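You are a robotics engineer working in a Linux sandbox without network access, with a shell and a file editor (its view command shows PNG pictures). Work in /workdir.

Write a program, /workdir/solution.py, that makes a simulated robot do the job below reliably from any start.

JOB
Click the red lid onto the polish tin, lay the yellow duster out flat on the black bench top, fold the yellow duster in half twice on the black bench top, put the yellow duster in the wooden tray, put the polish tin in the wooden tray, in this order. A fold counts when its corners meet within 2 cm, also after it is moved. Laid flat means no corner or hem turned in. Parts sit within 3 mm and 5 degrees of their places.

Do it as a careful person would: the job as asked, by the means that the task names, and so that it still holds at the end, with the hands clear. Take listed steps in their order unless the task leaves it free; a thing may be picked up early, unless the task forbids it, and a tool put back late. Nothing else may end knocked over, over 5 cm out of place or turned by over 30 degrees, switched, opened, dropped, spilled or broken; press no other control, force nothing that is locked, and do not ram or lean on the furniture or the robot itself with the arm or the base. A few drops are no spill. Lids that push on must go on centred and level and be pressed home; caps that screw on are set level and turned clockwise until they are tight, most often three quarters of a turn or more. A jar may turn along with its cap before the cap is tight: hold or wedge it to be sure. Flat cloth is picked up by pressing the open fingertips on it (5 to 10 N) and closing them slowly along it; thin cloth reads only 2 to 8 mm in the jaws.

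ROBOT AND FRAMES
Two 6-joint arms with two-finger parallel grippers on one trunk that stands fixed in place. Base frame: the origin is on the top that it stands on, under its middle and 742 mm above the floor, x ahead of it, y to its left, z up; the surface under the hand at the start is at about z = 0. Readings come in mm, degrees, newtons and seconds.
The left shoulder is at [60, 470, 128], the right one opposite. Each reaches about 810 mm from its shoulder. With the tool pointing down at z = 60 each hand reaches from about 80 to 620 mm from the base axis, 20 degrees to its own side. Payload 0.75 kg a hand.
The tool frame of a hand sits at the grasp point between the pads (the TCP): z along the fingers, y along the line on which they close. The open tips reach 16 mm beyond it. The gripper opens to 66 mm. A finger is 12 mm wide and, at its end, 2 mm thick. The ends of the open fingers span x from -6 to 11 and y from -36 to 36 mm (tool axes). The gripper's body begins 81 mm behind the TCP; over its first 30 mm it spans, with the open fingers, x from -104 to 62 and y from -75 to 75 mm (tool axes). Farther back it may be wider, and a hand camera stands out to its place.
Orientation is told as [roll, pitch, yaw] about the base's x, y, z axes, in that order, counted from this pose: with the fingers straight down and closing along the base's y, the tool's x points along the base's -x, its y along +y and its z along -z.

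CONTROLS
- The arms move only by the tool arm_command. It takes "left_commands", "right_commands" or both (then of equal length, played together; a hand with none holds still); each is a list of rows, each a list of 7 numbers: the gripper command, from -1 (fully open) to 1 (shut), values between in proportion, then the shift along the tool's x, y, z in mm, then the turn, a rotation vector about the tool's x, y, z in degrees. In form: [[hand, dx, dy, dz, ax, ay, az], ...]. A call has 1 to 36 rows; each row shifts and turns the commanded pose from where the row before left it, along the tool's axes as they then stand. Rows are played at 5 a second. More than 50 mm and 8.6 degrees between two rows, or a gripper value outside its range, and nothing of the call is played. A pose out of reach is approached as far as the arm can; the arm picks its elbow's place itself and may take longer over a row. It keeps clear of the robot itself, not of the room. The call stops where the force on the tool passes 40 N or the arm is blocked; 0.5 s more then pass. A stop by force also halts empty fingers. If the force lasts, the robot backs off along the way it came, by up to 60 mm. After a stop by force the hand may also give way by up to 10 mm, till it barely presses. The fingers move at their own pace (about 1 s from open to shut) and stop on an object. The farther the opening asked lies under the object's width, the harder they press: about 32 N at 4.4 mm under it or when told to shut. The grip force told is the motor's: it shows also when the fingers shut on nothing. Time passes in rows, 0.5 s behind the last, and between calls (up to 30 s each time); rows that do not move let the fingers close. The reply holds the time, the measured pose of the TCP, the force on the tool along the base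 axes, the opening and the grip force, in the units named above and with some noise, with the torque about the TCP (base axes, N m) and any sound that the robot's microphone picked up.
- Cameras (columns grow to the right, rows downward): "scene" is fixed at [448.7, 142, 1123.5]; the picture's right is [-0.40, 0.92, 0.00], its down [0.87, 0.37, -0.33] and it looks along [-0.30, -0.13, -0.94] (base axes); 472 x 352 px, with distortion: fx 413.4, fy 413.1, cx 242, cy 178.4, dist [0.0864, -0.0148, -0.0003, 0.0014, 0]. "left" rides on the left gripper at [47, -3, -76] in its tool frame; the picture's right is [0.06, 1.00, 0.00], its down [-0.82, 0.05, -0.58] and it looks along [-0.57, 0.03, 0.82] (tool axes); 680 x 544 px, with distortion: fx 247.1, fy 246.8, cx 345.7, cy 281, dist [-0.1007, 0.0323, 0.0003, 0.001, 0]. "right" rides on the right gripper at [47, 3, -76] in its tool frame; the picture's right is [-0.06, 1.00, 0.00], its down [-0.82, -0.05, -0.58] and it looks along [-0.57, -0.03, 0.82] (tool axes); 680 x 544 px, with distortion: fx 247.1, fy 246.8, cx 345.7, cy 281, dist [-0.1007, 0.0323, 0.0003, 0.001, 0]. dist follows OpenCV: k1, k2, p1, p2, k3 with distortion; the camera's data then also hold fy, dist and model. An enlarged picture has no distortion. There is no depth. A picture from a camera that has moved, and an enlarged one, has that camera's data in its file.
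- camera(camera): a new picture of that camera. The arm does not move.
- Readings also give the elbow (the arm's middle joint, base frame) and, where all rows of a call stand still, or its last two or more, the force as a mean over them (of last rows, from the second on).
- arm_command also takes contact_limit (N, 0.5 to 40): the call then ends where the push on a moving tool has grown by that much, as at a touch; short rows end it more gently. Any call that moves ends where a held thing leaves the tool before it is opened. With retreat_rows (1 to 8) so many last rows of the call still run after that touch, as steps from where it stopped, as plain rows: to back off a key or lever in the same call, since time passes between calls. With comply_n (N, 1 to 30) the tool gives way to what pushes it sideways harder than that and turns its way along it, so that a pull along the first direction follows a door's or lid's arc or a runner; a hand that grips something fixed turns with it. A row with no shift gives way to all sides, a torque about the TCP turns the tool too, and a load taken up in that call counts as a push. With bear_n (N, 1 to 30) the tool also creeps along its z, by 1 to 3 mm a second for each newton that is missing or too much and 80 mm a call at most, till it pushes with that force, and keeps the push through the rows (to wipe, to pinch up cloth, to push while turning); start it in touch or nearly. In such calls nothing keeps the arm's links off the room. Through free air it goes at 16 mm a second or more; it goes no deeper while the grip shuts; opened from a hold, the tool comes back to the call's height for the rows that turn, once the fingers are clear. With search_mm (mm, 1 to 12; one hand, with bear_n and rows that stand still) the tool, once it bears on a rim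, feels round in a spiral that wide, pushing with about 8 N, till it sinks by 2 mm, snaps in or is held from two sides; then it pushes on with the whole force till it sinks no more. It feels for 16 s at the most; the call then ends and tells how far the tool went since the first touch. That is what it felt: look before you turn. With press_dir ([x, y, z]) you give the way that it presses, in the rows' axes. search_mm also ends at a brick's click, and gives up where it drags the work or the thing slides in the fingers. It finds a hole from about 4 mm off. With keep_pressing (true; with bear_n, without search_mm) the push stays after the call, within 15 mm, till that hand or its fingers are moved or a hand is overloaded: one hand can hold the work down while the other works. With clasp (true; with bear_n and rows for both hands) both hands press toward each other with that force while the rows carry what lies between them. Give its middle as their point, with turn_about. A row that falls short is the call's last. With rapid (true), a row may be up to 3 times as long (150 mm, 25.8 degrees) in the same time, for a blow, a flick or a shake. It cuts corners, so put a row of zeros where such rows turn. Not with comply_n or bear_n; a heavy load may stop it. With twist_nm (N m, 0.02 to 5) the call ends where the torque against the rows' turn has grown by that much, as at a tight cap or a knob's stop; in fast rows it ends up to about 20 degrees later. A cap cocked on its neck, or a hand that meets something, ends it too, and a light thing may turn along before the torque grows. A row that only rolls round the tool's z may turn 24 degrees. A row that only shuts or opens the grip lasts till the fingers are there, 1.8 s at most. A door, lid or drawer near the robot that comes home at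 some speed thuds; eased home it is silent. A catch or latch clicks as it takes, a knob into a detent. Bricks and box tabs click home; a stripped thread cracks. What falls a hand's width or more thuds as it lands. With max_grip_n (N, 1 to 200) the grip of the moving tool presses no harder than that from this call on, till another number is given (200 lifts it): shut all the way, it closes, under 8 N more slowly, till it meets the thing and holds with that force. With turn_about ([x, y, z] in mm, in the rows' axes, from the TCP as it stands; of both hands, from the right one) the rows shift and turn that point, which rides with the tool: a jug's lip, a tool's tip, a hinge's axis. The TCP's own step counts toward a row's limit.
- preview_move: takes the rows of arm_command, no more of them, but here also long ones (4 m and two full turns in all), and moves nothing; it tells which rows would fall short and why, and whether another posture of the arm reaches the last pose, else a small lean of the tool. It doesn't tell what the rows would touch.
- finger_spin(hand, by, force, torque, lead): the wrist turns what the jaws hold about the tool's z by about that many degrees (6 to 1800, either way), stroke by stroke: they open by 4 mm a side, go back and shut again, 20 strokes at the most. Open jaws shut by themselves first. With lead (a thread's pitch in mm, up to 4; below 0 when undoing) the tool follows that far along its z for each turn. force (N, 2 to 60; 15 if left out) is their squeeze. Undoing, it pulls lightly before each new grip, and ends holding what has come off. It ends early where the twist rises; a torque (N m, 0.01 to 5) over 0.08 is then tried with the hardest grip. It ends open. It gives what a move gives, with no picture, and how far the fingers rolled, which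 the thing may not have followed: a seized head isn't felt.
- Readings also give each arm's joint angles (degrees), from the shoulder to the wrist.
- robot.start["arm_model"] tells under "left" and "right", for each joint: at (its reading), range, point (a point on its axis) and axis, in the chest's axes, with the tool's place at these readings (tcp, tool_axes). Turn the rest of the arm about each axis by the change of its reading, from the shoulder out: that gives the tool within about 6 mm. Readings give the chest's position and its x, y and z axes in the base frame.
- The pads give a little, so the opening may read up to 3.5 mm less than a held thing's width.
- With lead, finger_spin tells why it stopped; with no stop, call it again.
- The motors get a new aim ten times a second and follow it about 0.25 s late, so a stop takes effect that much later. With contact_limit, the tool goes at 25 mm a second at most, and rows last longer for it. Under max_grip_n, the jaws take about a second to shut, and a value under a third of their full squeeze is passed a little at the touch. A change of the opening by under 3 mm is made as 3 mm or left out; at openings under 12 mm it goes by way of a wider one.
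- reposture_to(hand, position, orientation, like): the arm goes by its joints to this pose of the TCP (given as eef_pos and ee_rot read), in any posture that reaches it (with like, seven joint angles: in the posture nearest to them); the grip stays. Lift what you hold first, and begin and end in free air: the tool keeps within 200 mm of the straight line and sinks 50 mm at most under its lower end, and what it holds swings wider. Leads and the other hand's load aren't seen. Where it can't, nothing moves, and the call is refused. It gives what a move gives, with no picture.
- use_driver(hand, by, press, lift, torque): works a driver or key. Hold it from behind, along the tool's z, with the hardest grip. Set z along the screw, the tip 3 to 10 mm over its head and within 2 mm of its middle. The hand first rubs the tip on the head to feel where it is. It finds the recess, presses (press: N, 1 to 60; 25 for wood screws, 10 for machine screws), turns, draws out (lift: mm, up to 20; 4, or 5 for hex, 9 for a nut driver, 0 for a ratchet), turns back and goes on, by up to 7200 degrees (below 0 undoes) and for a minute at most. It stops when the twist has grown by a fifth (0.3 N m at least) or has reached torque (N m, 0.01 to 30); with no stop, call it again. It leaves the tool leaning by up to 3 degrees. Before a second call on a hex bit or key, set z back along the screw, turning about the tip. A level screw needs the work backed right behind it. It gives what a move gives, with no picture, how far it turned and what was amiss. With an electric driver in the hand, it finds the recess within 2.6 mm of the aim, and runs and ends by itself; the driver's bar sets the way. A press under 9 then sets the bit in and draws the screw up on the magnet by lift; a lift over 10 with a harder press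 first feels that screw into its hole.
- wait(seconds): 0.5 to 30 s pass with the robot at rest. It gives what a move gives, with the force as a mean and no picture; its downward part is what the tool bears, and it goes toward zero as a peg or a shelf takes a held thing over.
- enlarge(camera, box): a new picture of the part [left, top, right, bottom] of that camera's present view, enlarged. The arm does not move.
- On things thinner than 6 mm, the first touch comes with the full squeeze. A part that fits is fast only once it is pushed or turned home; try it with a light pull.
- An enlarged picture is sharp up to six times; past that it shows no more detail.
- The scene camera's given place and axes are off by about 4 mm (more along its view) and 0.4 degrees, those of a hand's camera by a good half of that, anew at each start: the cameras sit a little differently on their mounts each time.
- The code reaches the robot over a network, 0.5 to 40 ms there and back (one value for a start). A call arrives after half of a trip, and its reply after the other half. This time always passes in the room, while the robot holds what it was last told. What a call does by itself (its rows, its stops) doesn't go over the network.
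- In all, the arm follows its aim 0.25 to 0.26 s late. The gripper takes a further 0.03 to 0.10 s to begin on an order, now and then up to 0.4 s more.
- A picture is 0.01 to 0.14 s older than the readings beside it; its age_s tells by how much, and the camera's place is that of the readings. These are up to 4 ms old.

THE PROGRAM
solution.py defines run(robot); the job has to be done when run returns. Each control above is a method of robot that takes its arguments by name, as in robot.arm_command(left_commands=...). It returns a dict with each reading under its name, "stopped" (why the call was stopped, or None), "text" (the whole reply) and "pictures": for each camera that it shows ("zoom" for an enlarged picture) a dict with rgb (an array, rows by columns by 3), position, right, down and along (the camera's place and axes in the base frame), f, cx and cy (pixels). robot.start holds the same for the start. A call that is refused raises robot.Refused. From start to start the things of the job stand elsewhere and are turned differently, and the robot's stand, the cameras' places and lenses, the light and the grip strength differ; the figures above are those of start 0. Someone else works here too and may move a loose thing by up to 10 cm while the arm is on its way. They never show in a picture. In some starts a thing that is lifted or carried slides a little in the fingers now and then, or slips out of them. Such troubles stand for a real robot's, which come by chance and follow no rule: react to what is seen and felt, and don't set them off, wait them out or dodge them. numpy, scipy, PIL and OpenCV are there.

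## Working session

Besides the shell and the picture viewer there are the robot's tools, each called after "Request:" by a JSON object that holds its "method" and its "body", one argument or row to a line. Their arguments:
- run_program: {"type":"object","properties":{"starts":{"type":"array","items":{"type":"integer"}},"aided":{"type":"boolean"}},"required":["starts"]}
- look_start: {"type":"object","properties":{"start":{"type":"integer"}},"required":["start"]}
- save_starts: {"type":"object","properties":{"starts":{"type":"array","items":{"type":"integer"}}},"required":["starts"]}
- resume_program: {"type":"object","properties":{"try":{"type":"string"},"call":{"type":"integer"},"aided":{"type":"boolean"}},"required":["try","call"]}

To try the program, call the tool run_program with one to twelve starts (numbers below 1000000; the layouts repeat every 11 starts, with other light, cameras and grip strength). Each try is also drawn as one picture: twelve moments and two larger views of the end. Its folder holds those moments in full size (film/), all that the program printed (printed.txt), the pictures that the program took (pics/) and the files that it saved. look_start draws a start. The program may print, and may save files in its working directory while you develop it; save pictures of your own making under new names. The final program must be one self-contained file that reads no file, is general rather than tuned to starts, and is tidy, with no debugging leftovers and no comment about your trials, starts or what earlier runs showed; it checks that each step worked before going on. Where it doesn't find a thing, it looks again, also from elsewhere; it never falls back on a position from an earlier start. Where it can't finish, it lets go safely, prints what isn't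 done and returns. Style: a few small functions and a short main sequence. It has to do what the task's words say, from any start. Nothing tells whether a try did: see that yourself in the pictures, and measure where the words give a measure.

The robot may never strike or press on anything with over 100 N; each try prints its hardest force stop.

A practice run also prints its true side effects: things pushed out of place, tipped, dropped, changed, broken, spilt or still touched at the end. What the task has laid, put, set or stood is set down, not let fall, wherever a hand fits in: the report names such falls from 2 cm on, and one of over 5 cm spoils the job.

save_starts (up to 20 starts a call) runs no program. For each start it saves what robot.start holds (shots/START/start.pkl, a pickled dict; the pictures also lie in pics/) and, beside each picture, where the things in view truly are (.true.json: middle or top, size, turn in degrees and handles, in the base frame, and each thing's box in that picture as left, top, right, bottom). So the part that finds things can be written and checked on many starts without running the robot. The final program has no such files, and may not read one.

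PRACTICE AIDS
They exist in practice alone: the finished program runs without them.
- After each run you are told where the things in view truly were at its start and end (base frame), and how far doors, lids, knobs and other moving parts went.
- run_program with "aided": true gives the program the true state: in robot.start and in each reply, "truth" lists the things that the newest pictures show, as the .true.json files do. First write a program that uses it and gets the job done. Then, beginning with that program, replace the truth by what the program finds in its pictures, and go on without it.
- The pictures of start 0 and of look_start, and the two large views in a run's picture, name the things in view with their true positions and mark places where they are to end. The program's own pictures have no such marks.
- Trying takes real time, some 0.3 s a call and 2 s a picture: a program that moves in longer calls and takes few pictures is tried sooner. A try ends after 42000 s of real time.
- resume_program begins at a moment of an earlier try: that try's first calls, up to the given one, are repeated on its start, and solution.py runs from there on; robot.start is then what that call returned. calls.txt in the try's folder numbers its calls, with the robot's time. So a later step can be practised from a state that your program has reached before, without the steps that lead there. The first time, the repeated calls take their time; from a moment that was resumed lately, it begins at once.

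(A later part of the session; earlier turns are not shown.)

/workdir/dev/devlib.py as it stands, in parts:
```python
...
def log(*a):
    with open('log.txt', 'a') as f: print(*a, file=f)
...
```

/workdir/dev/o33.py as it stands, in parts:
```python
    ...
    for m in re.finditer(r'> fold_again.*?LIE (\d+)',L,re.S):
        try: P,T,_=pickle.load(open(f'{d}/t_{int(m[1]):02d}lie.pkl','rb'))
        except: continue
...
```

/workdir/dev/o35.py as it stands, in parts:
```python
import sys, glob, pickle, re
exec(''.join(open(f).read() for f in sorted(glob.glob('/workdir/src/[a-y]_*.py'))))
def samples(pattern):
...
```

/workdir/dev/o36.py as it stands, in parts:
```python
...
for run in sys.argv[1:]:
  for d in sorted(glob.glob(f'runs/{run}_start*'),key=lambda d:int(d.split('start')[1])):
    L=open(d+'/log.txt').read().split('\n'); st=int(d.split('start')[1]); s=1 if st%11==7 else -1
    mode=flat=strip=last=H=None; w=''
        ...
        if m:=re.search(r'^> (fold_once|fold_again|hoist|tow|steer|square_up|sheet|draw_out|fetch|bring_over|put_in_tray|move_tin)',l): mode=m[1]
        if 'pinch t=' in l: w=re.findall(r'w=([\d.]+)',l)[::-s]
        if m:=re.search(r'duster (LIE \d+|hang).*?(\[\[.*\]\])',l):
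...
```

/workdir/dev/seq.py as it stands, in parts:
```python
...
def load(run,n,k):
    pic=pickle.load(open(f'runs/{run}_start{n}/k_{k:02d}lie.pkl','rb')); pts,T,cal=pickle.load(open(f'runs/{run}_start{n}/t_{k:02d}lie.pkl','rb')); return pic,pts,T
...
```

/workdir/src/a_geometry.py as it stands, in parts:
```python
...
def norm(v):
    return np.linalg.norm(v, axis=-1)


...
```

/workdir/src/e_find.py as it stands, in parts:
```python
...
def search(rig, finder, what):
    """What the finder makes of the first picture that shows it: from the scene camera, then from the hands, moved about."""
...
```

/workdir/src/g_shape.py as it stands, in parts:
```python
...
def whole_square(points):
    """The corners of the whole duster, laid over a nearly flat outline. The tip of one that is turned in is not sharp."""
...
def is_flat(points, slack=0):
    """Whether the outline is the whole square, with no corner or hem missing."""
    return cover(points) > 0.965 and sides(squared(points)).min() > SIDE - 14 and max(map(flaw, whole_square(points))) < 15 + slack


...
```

```bash
cd /workdir; cat > dev/o38.py <<'E'
import sys,re,glob,pickle,numpy as np,ast,runpy,os
np.set_printoptions(precision=0,suppress=True,linewidth=220)
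src=''.join(open(f).read() for f in sorted(glob.glob('src/[a-y]_*.py'))); G={}; exec(src,G); globals().update(G)
for run in sys.argv[1:]:
  for d in sorted(glob.glob(f'runs/{run}_start*'),key=lambda d:int(d.split('start')[1])):
    if not os.path.exists(d+'/log.txt'): continue
    L=open(d+'/log.txt').read().split('\n'); st=int(d.split('start')[1]); out=[]; op=''; prev=None; held=''
    for l in L:
        if m:=re.search(r'^> (fold_once|fold_again|sheet \S+ twist \S+|draw_out|fetch|bring_over|put_in_tray|tug)',l): op=m[1].replace('sheet ','').replace(' twist ',''); held=''
        if op.startswith('fold'): break
        if 'pinch t=' in l and prev is not None:
            P=[np.array([float(v) for v in x.split()]) for x in re.findall(r'at \[([^\]]*)\]',l)]
            held=''.join(str(int(norm(prev[:,:2]-p).argmin())) if norm(prev[:,:2]-p).min()<75 else '_' for p in P)+('' if 'True' in l else '!')
        if m:=re.search(r'duster LIE (\d+) t=(\d+) cover=([\d.]+).*?(\[\[.*\]\])',l):
            C=np.array(ast.literal_eval(m[4]),float); prev=C
            try: pts=pickle.load(open(f'{d}/t_{int(m[1]):02d}lie.pkl','rb'))[0]
            except Exception: continue
            cov=float(m[3]); s=''
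            if cov>0.9:
                try:
                    sq=whole_square(pts); Q=np.array([c.place for c in sq])
                    for k in range(4):
                        j=norm(Q[:,:2]-C[k,:2]).argmin(); e=norm(Q[j,:2]-C[k,:2])
                        if e>14: s+=f' c{k}:{e:.0f}/z{C[k,2]:.0f}'
                    s+=' FLAT' if is_flat(pts) else ''
                except Exception as e: s=' ?'
            out.append(f'{op}[{held}] {cov:.2f}{s}'); op=''; held=''
    print(run,st,' | '.join(out))
E
python3 dev/o38.py 047 048 049 050 051 052 053 2>&1 | cut -c1-620
```

```text
047 100 [] 1.00 FLAT
048 100 [] 1.00 FLAT
049 200 [] 0.22 | [] 0.21 | fetch[] 0.38 | +x-20[30] 0.45 | -x-91[12] 0.82 | *x-8[03] 0.83 | tug[] 1.00 | *x-91[10] 0.78 | tug[] 1.01 FLAT
049 201 [] 0.17 | [] 0.16 | fetch[] 0.29 | draw_out[1] 0.37 | +x-11[21] 0.51 | tug[] 0.53 | -x53[20] 0.55 | draw_out[0] 0.51 | tug[] 0.58 | +x3[30] 0.74 | -x-87[10] 0.87 | *x-1[23] 0.76 | tug[] 0.97 c1:63/z1 | -x81[21] 0.88 | tug[] 0.93 c1:95/z1 c2:17/z3 | *x14[30] 0.82 | tug[] 1.00 c1:24/z11 | *x-87[23] 0.80 | tug[] 1.00 c1:15/z12 c3:18/z1
049 202 
049 203 [] 0.21 | [] 0.20 | fetch[] 0.24 | draw_out[2] 0.44 | +x-7[03] 0.46 | -x24[_2] 0.66 | -x-93[23] 0.91 c1:19/z1 c2:87/z1 c3:36/z5 | *x-8[10] 0.84 | tug[] 1.00 FLAT
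049 204 [] 0.17 | [] 0.16 | fetch[] 0.20 | draw_out[3] 0.29 | +x-8[13] 0.34 | -x-55[03] 0.46 | -x94[10] 0.70 | +x-2[23] 0.74 | -x-82[03!] 0.70 | -x3[10] 0.70 | tug[] 0.71 | -x-81[03!] 0.69 | +x2[23] 0.64 | -x-81[03] 0.65 | +x-6[12] 0.91 c1:68/z1 c2:54/z1 c3:19/z1 | -x-1[03] 0.96 c1:35/z20 c3:26/z1 | tug[] 0.98 c1:34/z20 c3:15/z2 | *x-88[01] 0.81 | tug[] 0.99 c1:32/z15 | tug[] 1.00 c1:30/z12 | tug[] 1.00 c1:30/z12 | *x-3[01] 0.83 | tug[] 1.00 c1:31/z13 | tug[] 1.00 c1:29/z12 | tug[] 1.00 c1:30/z10
049 205 [] 0.23 | [] 0.22 | fetch[] 0.25 | draw_out[3] 0.36 | +x20[3_] 0.41 | -x-12[2_] 0.33 | draw_out[1] 0.34 | -x54[_3] 0.53 | +x-15[_2] 0.50 | -x41[03] 0.65 | +x-26[12] 0.45 | -x5[0_!] 0.44 | draw_out[0!] 0.44 | -x3[03!] 0.44 | draw_out[0!] 0.44 | draw_out[0!] 0.44 | draw_out[0!] 0.44 | draw_out[0!] 0.44 | draw_out[0!] 0.44 | draw_out[0!] 0.44 | draw_out[0!] 0.44 | draw_out[0!] 0.44 | draw_out[0!] 0.44 | draw_out[0!] 0.44 | draw_out[0!] 0.44 | draw_out[0!] 0.44 | draw_out[0!] 0.44 | draw_out[0!] 0.44 | draw_out[0!] 0.44 | draw_out[0!] 0.44 | draw_out[0!] 0.44
049 206 [] 0.11 | [] 0.10 | fetch[] 0.24 | draw_out[1] 0.45 | -x30[30!] 0.47 | -x32[30] 0.71 | -x78[23] 0.84 | *x-92[21] 0.76 | tug[] 1.00 FLAT | tug[] 1.01 FLAT
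049 207 [] 0.17 | [] 0.16 | fetch[] 0.34 | +x-0[20] 0.38 | draw_out[2] 0.31 | -x9[01] 0.61 | -x-80[12] 0.68 | +x9[03] 0.95 c0:29/z1 c3:23/z1 | tug[] 0.97 c0:28/z1 FLAT | tug[] 0.97 c0:28/z1 FLAT | tug[] 0.97 c0:27/z1 FLAT
049 208 [] 0.21 | [] 0.20 | fetch[] 0.18 | draw_out[3] 0.53 | tug[] 0.53 | +x-71[12] 0.98 FLAT | tug[] 0.99 FLAT | tug[] 1.00 FLAT
049 209 [] 0.22 | [] 0.21 | fetch[] 0.31 | draw_out[1] 0.36 | +x4[31] 0.35 | -x-49[21] 0.35 | +x46[31] 0.37 | tug[] 0.39 | draw_out[0] 0.40 | tug[] 0.50 | +x-65[23] 0.50 | tug[] 0.52 | -x57[21] 0.92 c1:27/z8 c2:16/z23 c3:15/z1 | tug[] 0.96 | tug[] 0.98 FLAT
049 210 [] 0.18 | [] 0.17 | fetch[] 0.34 | draw_out[0] 0.41 | +x-66[21] 0.64 | -x85[23] 0.94 c1:15/z1 c3:29/z8 | tug[] 0.96 c3:26/z8 | *x-94[21] 0.76 | tug[] 1.01 FLAT
049 212 [] 0.16 | [] 0.16 | fetch[] 0.27 | draw_out[1] 0.46 | +x-84[32] 0.73 | -x94[30] 0.96 c0:15/z1 | tug[] 0.98 FLAT
050 100 [] 1.00 FLAT
051 100 [] 1.00 FLAT
052 100 [] 1.00 FLAT
053 100 [] 0.19 | [] 0.19 | fetch[] 0.25 | draw_out[0] 0.41 | +x-15[30] 0.37 | draw_out[1] 0.42 | tug[] 0.42 | -x-42[31] 0.46 | +x-58[32] 0.50 | -x-84[12] 0.89 | *x3[03] 0.46 | tug[] 0.48 | -x-28[12] 0.68 | +x-3[03] 0.75
053 103 [] 0.12 | [] 0.11 | fetch[] 0.15 | draw_out[3] 0.27 | tug[] 0.27 | +x-54[02] 0.44 | -x3[03] 0.65 | +x7[12] 0.94 c1:24/z2 c2:16/z7 | tug[] 0.97 FLAT
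053 105 [] 0.17 | [] 0.16 | fetch[] 0.28 | draw_out[2] 0.46 | +x-9[03] 0.68 | -x-69[23] 0.94 c3:78/z26 | *x-86[21] 0.79 | tug[] 1.00 c3:44/z1 | *x-88[32] 0.78 | tug[] 1.01 FLAT
053 107 [] 0.19 | [] 0.18 | fetch[] 0.29 | draw_out[2] 0.32 | +x-24[02] 0.31 | draw_out[1] 0.30 | tug[] 0.41 | -x-53[30] 0.43 | -x5[31] 0.52 | +x-30[_2] 0.41 | -x-83[12] 0.55 | +x-51[13!] 0.53 | draw_out[1] 0.35
053 108 [] 0.15 | [] 0.15 | fetch[] 0.31 | draw_out[1] 0.34 | tug[] 0.42 | +x-1[20] 0.45 | draw_out[0] 0.35 | +x-22[_0] 0.42 | tug[] 0.45 | -x-15[30] 0.47 | -x87[23] 0.80 | *x-1[10] 0.30 | tug[] 0.37 | draw_out[2] 0.36
053 110 [] 0.15 | [] 0.14 | fetch[] 0.37 | +x-18[03] 0.41 | -x70[01] 0.52 | +x2[32] 0.69 | -x-89[_2] 0.85 | *x11[03] 0.77 | tug[] 0.98 c1:31/z21 c3:24/z1 | *x-90[10] 0.81 | tug[] 0.99 c1:30/z16 c3:25/z19 | *x-84[21] 0.81 | tug[] 1.00 c1:22/z16 c3:20/z18
053 117 [] 0.22 | [] 0.22 | fetch[] 0.22 | draw_out[3] 0.46 | +x9[31] 0.50 | -x62[32] 0.68 | tug[] 0.69 | -x-90[21] 0.97 c1:25/z1 c2:18/z3 | tug[] 1.00 FLAT
053 200 [] 0.22 | [] 0.21 | fetch[] 0.28 | draw_out[2] 0.31 | -x-36[12] 0.61 | tug[] 0.66 | -x118[30] 0.84 | *x-84[32] 0.77 | tug[] 1.00 FLAT
053 203 [] 0.21 | [] 0.20 | fetch[] 0.22 | draw_out[3] 0.61 | +x-8[_3] 0.62 | -x-69[23] 0.83 | *x-1[10] 0.84 | tug[] 0.98 c1:88/z1 | *x-88[21] 0.75 | tug[] 0.89 | *x-87[32] 0.69 | tug[] 0.99 c1:47/z1 | *x-90[03] 0.84 | tug[] 1.00 c1:16/z10
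053 208 [] 0.21 | [] 0.20 | fetch[] 0.33 | -x18[03] 0.50 | +x-74[01] 0.64 | -x-6[32] 0.97 c2:14/z13 c3:29/z1 | tug[] 1.00 FLAT
053 210 [] 0.18 | [] 0.17 | fetch[] 0.37 | -x13[21] 0.59 | draw_out[0] 0.24 | -x-2[02] 0.33 | +x-46[0_] 0.50 | -x84[03] 0.96 c3:23/z1 | tug[] 0.99 FLAT | tug[] 0.99 FLAT
053 212 [] 0.16 | [] 0.16 | fetch[] 0.21 | draw_out[1] 0.35 | tug[] 0.49 | -x54[30] 0.83 | *x-90[32] 0.74 | tug[] 1.00 FLAT
```

```bash
cd /workdir; grep -l "taut\|spread_out\|def stretch" old/src_*/*.py dev/e*.py 2>/dev/null | head; cat > dev/o39.py <<'E'
import sys,re,glob,pickle,numpy as np,ast,os
np.set_printoptions(precision=0,suppress=True,linewidth=220)
rows=[]
for run in sys.argv[1:]:
  for d in sorted(glob.glob(f'runs/{run}_start*'),key=lambda d:int(d.split('start')[1])):
    if not os.path.exists(d+'/log.txt'): continue
    L=open(d+'/log.txt').read().split('\n'); st=int(d.split('start')[1]); cur=None
    for l in L:
        if m:=re.search(r'^> sheet (\S+) twist (\S+) length (\d+)',l): cur=dict(run=run,st=st,way=m[1],tw=int(m[2]),len=int(m[3]),before=cov)
        elif l.startswith('>') and not l.startswith('> tug'): cur=None
        if cur and (m:=re.search(r'duster hang w=(\[.*?\]) (\[\[.*\]\])',l)): cur['H']=np.array(ast.literal_eval(m[2]),float); cur['w']=m[1]
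        if m:=re.search(r'duster LIE (\d+) t=(\d+) cover=([\d.]+).*?(\[\[.*\]\])',l):
            cov=float(m[3])
            if cur and 'H' in cur:
                if 'after' not in cur: rows.append(cur)
                cur['after']=cov
for r in sorted(rows,key=lambda r:r['len']):
    H=r['H']; o=np.argsort(-H[:,2]); top=o[:2]; kind='diag' if abs(top[0]-top[1])==2 else 'adj '
    if H[o[1],2]<270: kind='none'
    print(r['run'],r['st'],r['way'],f"{r['tw']:4d} len {r['len']} {kind} z {H[o,2]} span {np.linalg.norm(H[top[0]]-H[top[1]]):.0f} low span {np.linalg.norm(H[o[2]]-H[o[3]]):.0f} w {r['w']} cover {r['before']:.2f}->{r['after']:.2f}")
E
python3 dev/o39.py 049 053
```

```text
049 209 -x  -49 len 137 adj  z [326. 272. 253.  77.] span 83 low span 194 w [4.0, 2.9] cover 0.35->0.35
049 205 -x  -12 len 138 none z [270. 258. 207. 155.] span 122 low span 248 w [3.6, 3.8] cover 0.41->0.33
053 110 -x   70 len 142 none z [272. 205. 115.  90.] span 133 low span 165 w [3.6, 2.9] cover 0.41->0.52
049 207 -x    9 len 149 adj  z [310. 277.  42.  24.] span 129 low span 165 w [2.5, 2.9] cover 0.31->0.61
053 107 +x  -30 len 153 none z [282. 185.  58.  49.] span 171 low span 78 w [2.4, 2.7] cover 0.52->0.41
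053 110 +x  -18 len 165 none z [283. 246. 138. 119.] span 151 low span 168 w [3.1, 3.8] cover 0.37->0.41
053 210 +x  -46 len 168 none z [286. 207.  35.  26.] span 197 low span 83 w [2.5, 2.2] cover 0.33->0.50
053 100 -x  -28 len 176 none z [274. 203.  51.  30.] span 104 low span 204 w [2.2, 2.4] cover 0.48->0.68
049 206 -x   32 len 180 none z [253. 252.  37.  30.] span 131 low span 247 w [3.4, 9.0] cover 0.47->0.71
049 205 +x  -15 len 181 none z [290. 210. 207.  59.] span 216 low span 204 w [2.5, 2.9] cover 0.53->0.50
049 210 +x  -66 len 182 adj  z [320. 271.  56.  28.] span 113 low span 128 w [2.0, 4.2] cover 0.41->0.64
049 200 +x  -20 len 186 adj  z [314. 283.  92.  62.] span 204 low span 102 w [3.2, 2.5] cover 0.38->0.45
053 210 -x   -2 len 190 adj  z [288. 279. 260. 139.] span 133 low span 210 w [3.2, 3.5] cover 0.24->0.33
053 108 -x  -15 len 194 none z [276. 264. 235.  56.] span 74 low span 294 w [2.4, 3.0] cover 0.45->0.47
053 110 +x    2 len 194 none z [307. 256.  69.  34.] span 235 low span 225 w [1.8, 1.8] cover 0.52->0.69
049 204 +x    2 len 195 adj  z [334. 321.  51.  33.] span 163 low span 153 w [2.9, 2.4] cover 0.69->0.64
049 209 +x  -65 len 199 adj  z [316. 280. 110.  49.] span 201 low span 142 w [1.4, 2.9] cover 0.50->0.52
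053 110 -x  -89 len 199 none z [287. 210.  61.  14.] span 156 low span 226 w [2.6, 2.2] cover 0.69->0.85
049 203 -x   24 len 200 none z [293. 241.  74.  51.] span 135 low span 215 w [2.3, 2.3] cover 0.46->0.66
049 210 *x  -89 len 201 none z [269. 261.  50.  22.] span 254 low span 217 w [3.0, 2.2] cover 0.82->0.83
049 200 -x   21 len 210 adj  z [291. 277. 120.  49.] span 212 low span 268 w [2.0, 3.0] cover 0.40->0.75
053 203 -x  -69 len 210 none z [272. 254.  43.  42.] span 149 low span 244 w [2.3, 1.9] cover 0.62->0.83
049 208 +x  -15 len 211 adj  z [323. 302.  70.  22.] span 158 low span 144 w [2.6, 3.2] cover 0.60->0.64
049 204 -x   94 len 213 adj  z [290. 273.  41.  28.] span 146 low span 203 w [2.7, 3.6] cover 0.46->0.70
049 204 -x  -55 len 215 none z [303. 254. 165.  60.] span 215 low span 159 w [2.2, 3.6] cover 0.34->0.46
049 210 +x  -55 len 220 none z [336. 267.  62.  53.] span 211 low span 116 w [2.2, 2.5] cover 0.56->0.74
049 212 +x  -84 len 220 adj  z [308. 302.  71.  21.] span 148 low span 217 w [2.2, 2.6] cover 0.46->0.73
053 200 -x  -36 len 221 none z [237. 195. 184.  12.] span 87 low span 174 w [2.8, 2.5] cover 0.31->0.66
053 100 +x   -3 len 222 adj  z [285. 282.  70.  23.] span 137 low span 206 w [2.4, 2.7] cover 0.68->0.75
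049 204 -x    3 len 226 adj  z [276. 274.  41.   9.] span 148 low span 194 w [2.9, 4.2] cover 0.70->0.71
053 107 -x  -83 len 229 none z [276. 261. 245.  53.] span 222 low span 239 w [3.7, 2.4] cover 0.41->0.55
049 208 -x   45 len 233 adj  z [300. 274.  92.  72.] span 254 low span 220 w [2.6, 2.9] cover 0.38->0.60
049 210 +x  -11 len 233 none z [277. 250.  35.  32.] span 204 low span 268 w [2.0, 2.5] cover 0.72->0.86
053 103 -x    3 len 233 adj  z [286. 278. 104.  92.] span 178 low span 296 w [2.0, 3.4] cover 0.44->0.65
053 117 -x   62 len 236 adj  z [295. 276.  61.  16.] span 166 low span 79 w [3.9, 2.4] cover 0.50->0.69
049 200 -x  -91 len 240 none z [292. 246.  54.  54.] span 215 low span 262 w [3.0, 1.8] cover 0.45->0.82
053 103 +x  -54 len 245 adj  z [293. 283. 150. 147.] span 205 low span 271 w [3.1, 2.8] cover 0.27->0.44
049 204 +x   -8 len 247 adj  z [342. 318. 233. 207.] span 177 low span 96 w [2.7, 5.4] cover 0.29->0.34
053 100 +x  -58 len 248 none z [288. 260. 127.  55.] span 246 low span 149 w [3.5, 2.2] cover 0.46->0.50
053 210 -x   13 len 250 none z [291.  95.  90. -24.] span 207 low span 133 w [0.5, 4.0] cover 0.37->0.59
049 205 -x   41 len 253 adj  z [294. 272.  92.  30.] span 231 low span 160 w [2.7, 2.7] cover 0.50->0.65
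053 208 -x   18 len 253 adj  z [335. 288. 238.  97.] span 169 low span 259 w [3.2, 2.6] cover 0.33->0.50
049 201 +x    3 len 258 adj  z [327. 323.  64.  59.] span 241 low span 274 w [3.1, 2.2] cover 0.58->0.74
049 204 -x  -81 len 259 adj  z [326. 281. 176. 109.] span 244 low span 283 w [4.9, 3.7] cover 0.64->0.65
049 204 +x   -2 len 260 adj  z [310. 283.  62.  48.] span 182 low span 147 w [2.9, 3.1] cover 0.70->0.74
049 208 -x   -8 len 260 none z [332. 254. 150.  78.] span 189 low span 124 w [3.5, 1.7] cover 0.32->0.42
049 203 -x  -93 len 262 adj  z [290. 278.  59.  55.] span 202 low span 271 w [2.3, 2.5] cover 0.66->0.91
049 201 -x  -87 len 263 adj  z [286. 283.  89.  41.] span 172 low span 236 w [2.5, 2.5] cover 0.74->0.87
053 107 +x  -24 len 264 none z [276. 244. 232. 148.] span 192 low span 175 w [3.4, 3.1] cover 0.32->0.31
053 203 *x   -1 len 268 adj  z [287. 280.  64.  61.] span 211 low span 246 w [2.5, 2.3] cover 0.83->0.98
053 212 -x   54 len 268 adj  z [315. 304. 102.  34.] span 216 low span 265 w [2.2, 2.9] cover 0.49->0.83
049 210 *x  -91 len 269 adj  z [313. 310. 122.  56.] span 166 low span 250 w [3.0, 2.8] cover 0.83->0.95
053 108 -x   87 len 270 adj  z [306. 285. 101.  49.] span 182 low span 221 w [2.7, 2.7] cover 0.47->0.80
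049 210 -x   85 len 274 adj  z [287. 286.  85.  39.] span 266 low span 292 w [2.5, 2.2] cover 0.64->0.96
049 203 +x   -7 len 275 none z [289. 244. 197. 102.] span 262 low span 244 w [4.0, 2.7] cover 0.44->0.46
049 206 -x   78 len 275 adj  z [310. 286.  88.  44.] span 183 low span 241 w [2.4, 3.6] cover 0.71->0.84
053 110 *x   11 len 275 adj  z [284. 279.  78.  47.] span 230 low span 286 w [2.6, 2.5] cover 0.85->0.98
049 204 +x   -6 len 276 adj  z [289. 279.  59.  45.] span 218 low span 309 w [2.7, 2.0] cover 0.65->0.91
053 105 -x  -69 len 276 adj  z [325. 288.  83.  31.] span 207 low span 274 w [1.7, 3.0] cover 0.68->0.94
049 209 +x    4 len 277 none z [308. 257. 168. 154.] span 249 low span 47 w [4.0, 3.6] cover 0.36->0.35
053 108 +x   -1 len 278 none z [278. 241. 192. 107.] span 260 low span 90 w [3.5, 3.5] cover 0.42->0.45
053 208 +x  -74 len 278 adj  z [310. 293. 107.  78.] span 239 low span 270 w [2.6, 2.0] cover 0.50->0.64
053 105 +x   -9 len 280 none z [265. 241. 148.  39.] span 245 low span 214 w [4.0, 2.6] cover 0.46->0.68
053 200 *x  -84 len 280 none z [289. 259.  47.  46.] span 219 low span 270 w [2.5, 2.2] cover 0.84->1.00
049 200 -x   86 len 282 adj  z [318. 284.  97.  46.] span 196 low span 239 w [2.8, 2.5] cover 0.75->0.91
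049 200 *x   -4 len 284 adj  z [299. 285.  51.  47.] span 234 low span 282 w [2.5, 3.2] cover 0.91->0.98
053 107 -x    5 len 289 adj  z [282. 281. 277.  78.] span 2 low span 217 w [2.0, 4.4] cover 0.43->0.52
049 201 +x  -11 len 290 adj  z [321. 297. 296.  99.] span 37 low span 213 w [2.2, 3.7] cover 0.37->0.53
049 207 +x    0 len 294 none z [278. 268. 256. 106.] span 251 low span 173 w [2.3, 2.3] cover 0.34->0.38
053 108 *x   -1 len 294 none z [288.  72.  49.   1.] span 222 low span 128 w [3.0, 0.3] cover 0.80->0.37
049 209 +x   46 len 295 diag z [348. 298. 175. 156.] span 267 low span 50 w [2.5, 4.0] cover 0.35->0.39
053 210 -x   84 len 296 adj  z [327. 286.  75.  56.] span 185 low span 277 w [2.5, 2.0] cover 0.50->0.99
049 205 +x   20 len 298 diag z [291. 273. 247. 140.] span 318 low span 205 w [3.4, 3.6] cover 0.36->0.41
049 201 *x   -1 len 300 adj  z [289. 286.  70.  51.] span 235 low span 289 w [1.9, 2.8] cover 0.87->0.97
049 208 *x   -2 len 300 adj  z [282. 278.  51.  42.] span 233 low span 294 w [2.0, 3.2] cover 0.91->1.00
049 208 -x   92 len 303 none z [327. 265.  84.  49.] span 230 low span 241 w [2.9, 2.9] cover 0.64->0.91
053 100 *x    3 len 303 none z [281.  67.  62.  21.] span 223 low span 145 w [0.6, 2.2] cover 0.89->0.48
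049 205 -x   54 len 304 none z [287. 249. 154.  93.] span 264 low span 247 w [3.4, 2.3] cover 0.34->0.53
053 100 -x  -84 len 305 adj  z [290. 276.  64.  40.] span 238 low span 265 w [2.4, 2.1] cover 0.50->0.89
053 103 +x    7 len 305 adj  z [295. 279.  65.  45.] span 250 low span 282 w [2.8, 2.2] cover 0.65->0.97
053 203 +x   -8 len 305 none z [283. 260. 190.  74.] span 268 low span 284 w [3.6, 3.1] cover 0.61->0.62
049 200 *x   -8 len 307 adj  z [294. 285.  52.  38.] span 237 low span 299 w [2.5, 2.5] cover 0.82->1.00
049 209 -x   57 len 308 adj  z [296. 294.  83.  78.] span 241 low span 276 w [2.5, 2.9] cover 0.52->0.98
053 117 +x    9 len 308 diag z [326. 311. 310. 129.] span 283 low span 238 w [3.4, 4.1] cover 0.46->0.50
053 203 *x  -87 len 309 adj  z [315. 297.  97.  68.] span 248 low span 271 w [2.9, 4.4] cover 0.89->0.99
049 205 +x  -26 len 310 none z [284.  64.  49.   5.] span 221 low span 247 w [2.1, 0.6] cover 0.65->0.45
049 200 *x  -91 len 311 adj  z [294. 288.  61.  36.] span 255 low span 294 w [2.2, 2.5] cover 1.00->1.01
049 200 *x  -88 len 311 adj  z [288. 277.  54.  49.] span 219 low span 286 w [2.2, 2.2] cover 0.98->0.99
049 200 *x  -86 len 311 adj  z [279. 277.  44.  39.] span 272 low span 278 w [2.2, 2.5] cover 0.99->1.00
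049 201 -x   53 len 311 diag z [299. 289. 271. 157.] span 233 low span 212 w [3.1, 2.2] cover 0.53->0.55
049 201 -x   81 len 311 adj  z [289. 271.  55.  50.] span 185 low span 273 w [2.2, 4.0] cover 0.97->0.93
049 201 *x   14 len 311 adj  z [293. 290.  52.  47.] span 237 low span 265 w [2.5, 2.5] cover 0.93->1.00
049 201 *x  -87 len 311 adj  z [303. 283.  75.  40.] span 220 low span 289 w [2.5, 3.1] cover 1.00->1.00
049 203 *x   -8 len 311 adj  z [294. 285.  46.  40.] span 247 low span 290 w [3.6, 2.1] cover 0.91->1.00
049 204 -x   -1 len 311 adj  z [288. 281.  58.  42.] span 268 low span 286 w [2.7, 3.1] cover 0.91->0.98
049 204 *x  -88 len 311 adj  z [294. 272.  53.  32.] span 221 low span 290 w [2.2, 2.6] cover 0.98->1.00
049 204 *x   -3 len 311 adj  z [282. 278.  44.  32.] span 244 low span 303 w [2.4, 2.2] cover 1.00->1.00
049 206 *x  -92 len 311 adj  z [292. 278.  58.  38.] span 233 low span 283 w [2.4, 2.2] cover 0.84->1.01
049 207 -x  -80 len 311 adj  z [331. 298. 139.  98.] span 252 low span 304 w [2.9, 2.9] cover 0.61->0.68
049 207 +x    9 len 311 adj  z [286. 283.  61.  14.] span 252 low span 302 w [2.2, 2.5] cover 0.68->0.97
049 208 +x  -71 len 311 adj  z [308. 287.  62.  45.] span 229 low span 292 w [2.9, 2.3] cover 0.53->1.00
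049 208 +x  -47 len 311 none z [273. 268. 211. 132.] span 201 low span 143 w [2.9, 4.1] cover 0.32->0.38
049 210 *x  -94 len 311 adj  z [300. 286.  40.  37.] span 245 low span 294 w [2.0, 2.2] cover 0.96->1.01
049 210 -x   98 len 311 none z [281. 243. 132.  68.] span 270 low span 303 w [2.5, 4.5] cover 0.74->0.72
049 212 -x   94 len 311 adj  z [292. 286.  61.  54.] span 216 low span 300 w [2.9, 2.6] cover 0.73->0.98
053 100 +x  -15 len 311 none z [303. 268.  93.  80.] span 223 low span 56 w [2.7, 3.4] cover 0.41->0.37
053 105 *x  -86 len 311 adj  z [303. 287.  65.  45.] span 226 low span 283 w [2.6, 2.6] cover 0.94->1.00
053 105 *x  -88 len 311 none z [294. 249.  50.  42.] span 234 low span 273 w [2.3, 2.0] cover 1.00->1.01
053 107 -x  -53 len 311 adj  z [306. 296. 275.  81.] span 14 low span 229 w [2.4, 3.1] cover 0.41->0.43
053 110 *x  -90 len 311 adj  z [284. 278.  50.  44.] span 217 low span 295 w [2.3, 2.0] cover 0.98->0.99
053 110 *x  -84 len 311 adj  z [298. 283.  47.  39.] span 255 low span 297 w [2.7, 2.9] cover 0.99->1.00
053 117 -x  -90 len 311 adj  z [306. 293.  65.  47.] span 214 low span 267 w [2.7, 2.7] cover 0.69->1.00
053 200 -x  118 len 311 adj  z [312. 277. 121.  41.] span 254 low span 268 w [2.5, 1.8] cover 0.66->0.84
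053 203 *x  -88 len 311 none z [310. 268.  53.  51.] span 180 low span 289 w [2.5, 2.7] cover 0.98->0.89
053 203 *x  -90 len 311 adj  z [300. 288.  71.  47.] span 235 low span 278 w [2.5, 2.5] cover 0.99->1.00
053 208 -x   -6 len 311 adj  z [294. 282.  51.  46.] span 240 low span 303 w [2.3, 2.6] cover 0.64->1.00
053 212 *x  -90 len 311 adj  z [288. 278.  69.  38.] span 235 low span 277 w [2.6, 2.6] cover 0.83->1.00
053 108 +x  -22 len 314 diag z [286. 271. 217. 164.] span 294 low span 106 w [3.8, 3.2] cover 0.35->0.45
049 210 -x  -46 len 315 none z [285. 233. 195.  87.] span 265 low span 165 w [2.2, 3.5] cover 0.54->0.58
053 100 -x  -42 len 327 diag z [311. 275. 173. 111.] span 241 low span 107 w [2.9, 3.2] cover 0.42->0.46
```

```bash
cd /workdir; grep -B3 -A3 "hang w=\[0\.\|hang w=\[[0-9.]*, 0\." runs/049_*/log.txt runs/053_*/log.txt | cut -c1-260; echo; grep -h STOP runs/049_*/log.txt runs/053_*/log.txt | cut -c1-250 | head -20; grep -il "slip\|slid" runs/053_*/* 2>/dev/null | head; ls runs/053_start108
```

```text
runs/049_start205/log.txt-> sheet +x twist -26 length 310 worth 1.00
runs/049_start205/log.txt-   pinch t=428 (48, 11, 0, 0) True left at [252.2 283.2] closing 71 lean 20 w=2.1 right at [354.6  68.9] closing 161 lean 18 w=1.5
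runs/049_start205/log.txt-   STOP t=430 stopped in row 4 (right hand): the held thing left the tool; the commanded pose is now the measured one {'right': (array([331.3,  71.4,  87.1]), [2.2, 3.3, 1.1]), 'left': (array([238.1, 267.9,  98.8]), [0.1, -0.9, 0.6])}
runs/049_start205/log.txt:   duster hang w=[2.1, 0.6] [[-46, 365, 49], [33, 309, 284], [24, 330, 64], [65, 149, 5]] open 0.23 top 313.0 pairs 247 all 323 xy 243
runs/049_start205/log.txt-   duster LIE 11 t=444 cover=0.449 sides=[189.4 306.5  41.8 293.5] frame=[220.3 304.9] [[86, 367, 11], [379, 300, 1], [275, 359, 1], [146, 142, 6]] open 0.46 top 34.0 pairs 233 all 301 xy 301
runs/049_start205/log.txt-> sheet -x twist 5 length 189 worth 1.00
runs/049_start205/log.txt-   pinch t=462 (48, 11, 0, 0) False left at [116.7 353.5] closing 175 lean 0 w=0.0 right at [ 90.8 212.1] closing 40 lean 42 w=2.5
--
runs/053_start100/log.txt-> sheet *x twist 3 length 303 worth 1.86
runs/053_start100/log.txt-   pinch t=324 (48, 11, 0, 0, inf) True left at [350.4 -62.1] closing 42 lean 22 w=1.0 right at [ 338.9 -292.4] closing 132 lean 20 w=2.2
runs/053_start100/log.txt-   STOP t=325 stopped in row 3 (left hand): the held thing left the tool; the commanded pose is now the measured one {'left': (array([332. , -72.2,  76.3]), [1.7, -2.6, 1.2]), 'right': (array([ 323.8, -282.1,   79.8]), [2.5, 0.4, 2.5]
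runs/053_start100/log.txt:   duster hang w=[0.6, 2.2] [[107, -309, 67], [-4, -190, 21], [65, -311, 62], [44, -300, 281]] open 0.22 top 309.0 pairs 220 all 286 xy 163
runs/053_start100/log.txt-   duster LIE 11 t=340 cover=0.456 sides=[303.7 200.4 255.1  88.3] frame=[315.3 214.7] [[231, -257, 1], [105, -190, 20], [182, -277, 1], [431, -294, -34]] open 0.48 top 37.0 pairs 206 all 346 xy 342
runs/053_start100/log.txt-> tug t=340
runs/053_start100/log.txt-   duster LIE 12 t=353 cover=0.477 sides=[313.  203.1 255.6  91.5] frame=[329.5 213. ] [[228, -250, 1], [84, -190, 21], [174, -276, 3], [419, -283, -37]] open 0.5 top 37.0 pairs 198 all 352 xy 348
--
runs/053_start108/log.txt-> sheet *x twist -1 length 294 worth 1.52
runs/053_start108/log.txt-   pinch t=345 (48, 11, 0, 0, inf) True left at [340.9 -61.1] closing 46 lean 22 w=3.0 right at [ 337.  -290.9] closing 136 lean 22 w=1.6
runs/053_start108/log.txt-   STOP t=350 stopped in row 20 (right hand): the held thing left the tool; the commanded pose is now the measured one {'left': (array([ 24.2, -65.2, 304.6]), [1.0, 0.1, 0.1]), 'right': (array([  39.2, -285.3,  295.7]), [-0.7, -1.0, -
runs/053_start108/log.txt:   duster hang w=[3.0, 0.3] [[91, -56, 72], [38, -50, 288], [-25, -24, 49], [85, -69, 1]] open 0.14 top 315.0 pairs 222 all 291 xy 120
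runs/053_start108/log.txt-   duster LIE 12 t=363 cover=0.299 sides=[109.6 241.1  87.8 258.6] frame=[148.1 277.6] [[260, -83, 2], [422, -48, -51], [166, -36, 13], [192, -65, 1]] open 0.35 top 31.0 pairs 174 all 264 xy 256
runs/053_start108/log.txt-> tug t=363
runs/053_start108/log.txt-   duster LIE 13 t=379 cover=0.366 sides=[327.9 114.4 252.5  87.6] frame=[331.4 152.5] [[216, -73, 3], [399, 9, 11], [100, -30, 11], [131, -58, 1]] open 0.4 top 32.0 pairs 201 all 302 xy 302
--
runs/053_start210/log.txt-> sheet -x twist 13 length 250 worth 0.77
runs/053_start210/log.txt-   pinch t=98 (48, 11, 0, 0, inf) True left at [217.8   5.4] closing -58 lean 36 w=2.0 right at [ 156.5 -195.6] closing -148 lean 20 w=4.0
runs/053_start210/log.txt-   STOP t=100 stopped in row 5 (left hand): the held thing left the tool; the commanded pose is now the measured one {'left': (array([237. , -12.3, 125.2]), [-0.4, -0.7, 0.7]), 'right': (array([ 185.5, -188.5,  131.9]), [1.6, 0.2, 0.2
runs/053_start210/log.txt:   duster hang w=[0.5, 4.0] [[537, -308, 95], [487, -264, 291], [433, -243, 90], [499, -228, -24]] open 0.14 top 332.0 pairs 207 all 317 xy 123
runs/053_start210/log.txt-   duster LIE 4 t=115 cover=0.587 sides=[151.8 266.1 243.  244.6] frame=[244.5 315.5] [[323, -384, 1], [91, -265, 1], [248, -246, 1], [432, -166, -10]] open 0.62 top 35.0 pairs 244 all 355 xy 355
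runs/053_start210/log.txt-> draw_out t=115 . [ 146.  -150.8    0. ] Pinch(opening=48, force=11, slant=0, thickness=0, wad=inf) 0
runs/053_start210/log.txt-   pinch t=132 (48, 11, 0, 0, inf) True right at [ 301.2 -359.1] closing 119 lean 0 w=2.0

   STOP t=73 stopped in row 14 (right hand): the held thing left the tool; the commanded pose is now the measured one {'right': (array([ 351.1, -159.4,   59.3]), [0.3, 1.2, 0.2])}
   STOP t=430 stopped in row 4 (right hand): the held thing left the tool; the commanded pose is now the measured one {'right': (array([331.3,  71.4,  87.1]), [2.2, 3.3, 1.1]), 'left': (array([238.1, 267.9,  98.8]), [0.1, -0.9, 0.6])}
   STOP t=694 stopped in row 5 (right hand): the force on the tool passed its limit at 52 N (the readings are from after the stop); the commanded pose is now the measured one {'left': (array([240.9, -35.8,   9.3]), [0.4, 0.4, 2.1]), 'right': (array([
   STOP t=325 stopped in row 3 (left hand): the held thing left the tool; the commanded pose is now the measured one {'left': (array([332. , -72.2,  76.3]), [1.7, -2.6, 1.2]), 'right': (array([ 323.8, -282.1,   79.8]), [2.5, 0.4, 2.5])}
   STOP t=142 stopped in row 5 (right hand): the held thing left the tool; the commanded pose is now the measured one {'left': (array([ 257.9, -212.3,    9.4]), [4.1, -10.6, 1.3]), 'right': (array([ 336.3, -386.4,    9.7]), [0.6, 0.8, 1.8])}
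   STOP t=350 stopped in row 20 (right hand): the held thing left the tool; the commanded pose is now the measured one {'left': (array([ 24.2, -65.2, 304.6]), [1.0, 0.1, 0.1]), 'right': (array([  39.2, -285.3,  295.7]), [-0.7, -1.0, -0.7])}
   STOP t=472 stopped in row 6 (right hand): the held thing left the tool; the commanded pose is now the measured one {'right': (array([ 258.4, -161.3,    5.6]), [-0.4, -0.4, 1.6])}
   STOP t=100 stopped in row 5 (left hand): the held thing left the tool; the commanded pose is now the measured one {'left': (array([237. , -12.3, 125.2]), [-0.4, -0.7, 0.7]), 'right': (array([ 185.5, -188.5,  131.9]), [1.6, 0.2, 0.2])}
   STOP t=136 stopped in row 16 (right hand): the held thing left the tool; the commanded pose is now the measured one {'right': (array([153.3, -19.3, 404. ]), [1.2, 5.0, 5.8])}
runs/053_start100/k_07hang.pkl
runs/053_start100/k_08hang.pkl
runs/053_start100/k_12hang.pkl
runs/053_start100/k_13hang.pkl
runs/053_start100/solution.py
runs/053_start103/k_09hang.pkl
runs/053_start103/solution.py
runs/053_start105/k_03lie.pkl
runs/053_start105/k_04lie.pkl
runs/053_start105/k_05lie.pkl
calls.txt
film.png
k_01lie.pkl
k_01lie.png
k_02lie.pkl
k_02lie.png
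k_03lie.pkl
k_03lie.png
k_04lie.pkl
k_04lie.png
k_05hang.pkl
k_05hang.png
k_05lie.pkl
k_05lie.png
k_06lie.pkl
k_06lie.png
k_07hang.pkl
k_07hang.png
k_07lie.pkl
k_07lie.png
k_08lie.pkl
k_08lie.png
k_09hang.pkl
k_09hang.png
k_09lie.pkl
k_09lie.png
k_10hang.pkl
k_10hang.png
k_10lie.pkl
k_10lie.png
k_11hang.pkl
k_11hang.png
k_11lie.pkl
k_11lie.png
k_12lie.pkl
k_12lie.png
k_13lie.pkl
k_13lie.png
k_14hang.pkl
k_14hang.png
k_14lie.pkl
k_14lie.png
log.txt
printed.txt
solution.py
t_01lie.pkl
t_02lie.pkl
t_03lie.pkl
t_04lie.pkl
t_05lie.pkl
t_06lie.pkl
t_07lie.pkl
t_08lie.pkl
t_09lie.pkl
t_10lie.pkl
t_11lie.pkl
t_12lie.pkl
t_13lie.pkl
t_14lie.pkl
```

```bash
cd /workdir; python3 dev/o36.py 047 048 049 050 051 052 053 | cut -c1-230; ls -d runs/04[0-9]* runs/05* | awk -F_ '{print $1}' | uniq -c
```

```text
047 100 F1 top-bot rear (   1    2) front (   5   10) | F2 w ['2.8', '3.4'] hang z (  31   23   22   26) half (   3   -2) | lie half (   6   -5) inner (   4   -9) rest (  -2   -3) spread 17
048 100 F1 top-bot rear (   4    7) front (   6    9) | F2 w ['2.9', '3.2'] hang z (  25   17   19   21) half (   1   -2) | lie half (   4    8) inner (   4  -10) rest (  -2   -2) spread 18
048 100 F1 top-bot rear (   4    7) front (   6    9) | F2 w ['4.2'] hang z (   7    7    6   13) half (  -2  -11) | lie half (  14   -1) inner (   2   -6) rest (   2   -8) spread 18
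048 100 F1 top-bot rear (   4    7) front (   6    9) | F2 w ['3.5'] hang z (  23   25   21   22) half (   2    0) | lie half (  15    0) inner (   3   -4) rest (  -4   -4) spread 20
048 100 F1 top-bot rear (   4    7) front (   6    9) | F2 w ['4.3'] hang z (  13   16    7   19) half (   2  -16) | lie half (  16  -19) inner (   4   -1) rest (  -4   -1) spread 28
049 200 F1 top-bot rear (  -2   10) front (   0    7) | F2 w ['3.2', '3.8'] hang z (  22   22   18   24) half (   1   -3) | lie half (   5   -1) inner (   3   -7) rest (  -2    4) spread 12
049 200 F1 top-bot rear (  22  -16) front (   3   11) | F2 w ['3.2', '3.2'] hang z (  40   18   22   26) half (   5   -2) | lie half (   4  -14) inner (   8   -4) rest (  -6   -0) spread 22
049 201 F1 top-bot rear (  19   -5) front (  14   12) | F2 w ['7.8', '3.1'] hang z (  49   22   26   25) half (  10  -12) | lie half (  12  -23) inner (  10  -13) rest ( -13    0) spread 43
049 203 F1 top-bot rear (   1   15) front (  -7    5) | F2 w ['3.6', '3.6'] hang z (  37   19   25   33) half (  -1    3) | lie half (   2   -1) inner (   9  -11) rest (  -5   11) spread 26
049 204 F1 top-bot rear (  10    8) front (  24   20) | F2 w ['3.7', '3.6'] hang z (  44   26   36   29) half (   2  -12) | lie half (   6  -12) inner (   1  -18) rest ( -18   -6) spread 33
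049 206 F1 top-bot rear (  -2    6) front (   3    8) | F2 w ['3.8', '3.5'] hang z (  19   21   21   25) half (  -3  -10) | lie half (   6   -5) inner (  -2   -3) rest (  -0   -1) spread 19
049 207 F1 top-bot rear (   1    8) front (  -3   16) | F2 w ['3.2', '3.1'] hang z (  38   18   20   50) half (  -7    2) | lie half (  -2   -0) inner (  22  -22) rest (   2   -0) spread 34
049 208 F1 top-bot rear (  -1    7) front (  -1    1) | F2 w ['3.5', '3.2'] hang z (  26   19   19   24) half (   1   -3) | lie half (   5   -4) inner (   2   -1) rest (  -3    7) spread 15
049 208 F1 top-bot rear (   1   -1) front (  11    7) | F2 w ['2.3', '4.1'] hang z (  28   12   38   39) half ( -18   -0) | lie half ( -12   -7) inner (  10  -14) rest ( -10    7) spread 30
049 208 F1 top-bot rear (   1   -1) front (  11    7) | F2 w ['2.3', '4.1'] hang z (  28   12   38   39) half ( -18   -0) | lie half ( -12   -7) inner (  10  -14) rest ( -10    7) spread 30
049 209 F1 top-bot rear (  -1    4) front (  -8    5) | F2 w ['4.3', '4.3'] hang z (  31   28   23   45) half (  -4    4) | lie half (  -3    1) inner (   8   -5) rest (   5    2) spread 17
049 210 F1 top-bot rear (   3   -5) front (   5   12) | F2 w ['3.5', '3.0'] hang z (  27   19   24   25) half (  -2   12) | lie half (   8   10) inner (   4   -5) rest (  -6   -1) spread 18
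049 212 F1 top-bot rear (   4    6) front (   8   17) | F2 w ['3.8', '3.5'] hang z (  37   21   23   33) half (   1  -14) | lie half (   4  -14) inner (  10  -14) rest (  -4   -2) spread 32
050 100 F1 top-bot rear (   9   16) front (   8   14) | F2 w ['2.9', '2.4'] hang z (  35   23   25   26) half (   4  -20) | lie half (  10  -13) inner (   4  -13) rest (  -8    1) spread 30
051 100 F1 top-bot rear (   2    1) front (   7    7) | F2 w ['3.1', '3.8'] hang z (  28   23   25   29) half (  -2   16) | lie half (   1   17) inner (   4   -6) rest (  -2   -2) spread 23
051 100 F1 top-bot rear (   2    1) front (   7    7) | F2 w ['0.0', '9.5'] hang z (  28   23   25   29) half (  -2   16) | lie half (   3   18) inner (   3   -6) rest (  -3   -2) spread 24
051 100 F1 top-bot rear (   2    1) front (   7    7) | F2 w ['1.5', '6.0'] hang z (  28   23   25   29) half (  -2   16) | lie half (  -1   20) inner (   6   -9) rest (   0   -5) spread 30
051 100 F1 top-bot rear (   2    1) front (   7    7) | F2 w ['1.8', '8.3'] hang z (  28   23   25   29) half (  -2   16) | lie half (  -0   20) inner (   6  -10) rest (   0   -4) spread 31
052 100 F1 top-bot rear (   3    2) front (   8    4) | F2 w ['2.0', '3.5'] hang z (  27   22   21   22) half (   3   -4) | lie half (   8   -7) inner (   2   -1) rest (  -4    1) spread 15
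052 100 F1 top-bot rear (   3    2) front (   8    4) | F2 w ['3.6', '3.6'] hang z (  26   36   36   38) half (  -6   -2) | lie half (   3   -6) inner (  -1    2) rest (   0   -0) spread 9
052 100 F1 top-bot rear (   3    2) front (   8    4) | F2 w ['5.0', '10.5'] hang z (  31   22   21   55) half ( -12    0) | lie half ( -10    6) inner (  26  -44) rest (   8    2) spread 68
053 103 F1 top-bot rear (   4    0) front (  -7    1) | F2 w ['3.4', '3.4'] hang z (  33   14   18   32) half (  -2    0) | lie half (   2    4) inner (  14  -13) rest (  -6   13) spread 32
            carry w ['4.8', '3.9'] half (  -8   -9) inner (  14  -14) rest (  10    6) spread 26 change ( -10  -13    0   -1   16   -7)
            carry w ['4.8', '3.9'] half (  -8   -9) inner (  14  -14) rest (  10    6) spread 26 change (   0    0    0    0    0    0)
053 105 F1 top-bot rear (   2    7) front (  -3    4) | F2 w ['2.3', '5.0'] hang z (  31   25   23   29) half (   2   -2) | lie half (   2   -6) inner (   5   -8) rest (  -1    4) spread 16
            carry w ['5.0', '9.2'] half (  -4   -8) inner (  10   -8) rest (   4    4) spread 20 change (  -6   -2    4    0    4   -0)
            carry w ['3.6', '3.6'] half ( -10  -15) inner (   5   -3) rest (  11   -6) spread 24 change (  -6   -6   -4    4    8  -10)
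            carry w ['3.6', '3.6'] half ( -10  -15) inner (   5   -3) rest (  11   -6) spread 24 change (   0    0    0    0    0    0)
053 117 F1 top-bot rear (   4    4) front (   5    6) | F2 w ['2.2', '3.7'] hang z (  25   20   22   26) half (  -2   -0) | lie half (   7    0) inner (   8   -2) rest (  -9   -2) spread 17
            carry w ['0.0', '4.2'] half (   6   -2) inner (   8   -4) rest (  -8    0) spread 17 change (  -1   -2    0   -2    1    2)
            carry w ['3.6', '3.7'] half (  -6    3) inner (   6   -3) rest (   4  -10) spread 18 change ( -12    4   -2    2   12  -10)
            carry w ['3.6', '3.7'] half (  -6    3) inner (   6   -3) rest (   4  -10) spread 18 change (   0    0    0    0    0    0)
053 200 F1 top-bot rear (  -1    2) front (   3    6) | F2 w ['3.2', '3.0'] hang z (  19   16   20   22) half (  -4  -10) | lie half (   4  -14) inner (   2   -6) rest (  -4    0) spread 22
            carry w ['4.8', '9.2'] half (  -6  -10) inner (   2   -5) rest (  -4    0) spread 17 change ( -10    4    0    0    1   -0)
            carry w ['4.0', '4.8'] half ( -14  -16) inner (   4   -4) rest (   0    0) spread 24 change (  -7   -6    2    0    4    0)
            carry w ['4.0', '4.8'] half ( -14  -16) inner (   4   -4) rest (   0    0) spread 24 change (   0    0    0    0    0    0)
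053 208 F1 top-bot rear (   5    1) front (  -1    2) | F2 w ['3.8', '3.5'] hang z (  22    5   35   32) half ( -20   10) | lie half ( -16   10) inner (   6   -5) rest ( -10    5) spread 30
            carry w ['4.1', '4.1'] half ( -20   11) inner (  18  -10) rest (   4  -16) spread 43 change (  -5    1   11   -5   15  -21)
            carry w ['4.1', '4.1'] half ( -20   11) inner (  18  -10) rest (   4  -16) spread 43 change (   0    0    0    0    0    0)
053 210 F1 top-bot rear (   4    0) front (   4    0) | F2 w ['2.8', '3.0'] hang z (  33    1   35   28) half ( -14   10) | lie half ( -10   20) inner (  10  -16) rest ( -24   24) spread 56
            carry w ['4.2', '3.5'] half (  12   34) inner ( -20  -20) rest (  12   30) spread 69 change (  22   13  -30   -5   36    6)
            carry w ['4.2', '3.5'] half (  12   34) inner ( -20  -20) rest (  12   30) spread 69 change (   0    0    0    0    0    0)
053 212 F1 top-bot rear (  -1    5) front (   4    8) | F2 w ['3.5', '4.8'] hang z (  25   20   23   22) half (   0   -4) | lie half (   3   -5) inner (   0   -5) rest (  -5    2) spread 13
            carry w ['4.2', '4.2'] half (  -2   -7) inner (   6   -1) rest (   4    0) spread 13 change (  -6   -2    6    4   10   -2)
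            carry w ['4.2', '4.2'] half (  -2   -7) inner (   6   -1) rest (   4    0) spread 13 change (   0    0    0    0    0    0)
F1 [3. 4. 4. 7.] [6. 7. 7. 5.]
F2 median [ 4. -2.  4. -6. -4. -0.] sd [ 7. 10.  5.  5.  5.  5.] 30
      1 runs/040
      1 runs/041
      1 runs/042
     12 runs/043
     12 runs/044
      1 runs/045
      1 runs/046
      1 runs/047
      1 runs/048
     12 runs/049
      1 runs/050
      1 runs/051
      1 runs/052
     12 runs/053
```

```bash
cd /workdir; python3 - <<'E'
import cv2,numpy as np
L=[('053_start103','11lie'),('053_start103','12lie'),('053_start105','12lie'),('053_start105','14lie'),('053_start200','13lie'),('053_start212','11lie')]
T=[]
for d,n in L:
    im=cv2.imread(f'runs/{d}/k_{n}.png'); print(im.shape); T.append(cv2.resize(im,(560,520)))
cv2.imwrite('/tmp/m.png',np.vstack([np.hstack(T[:3]),np.hstack(T[3:])]))
E
```

```text
(351, 472, 3)
(351, 472, 3)
(351, 472, 3)
(351, 472, 3)
(351, 472, 3)
(351, 472, 3)
```

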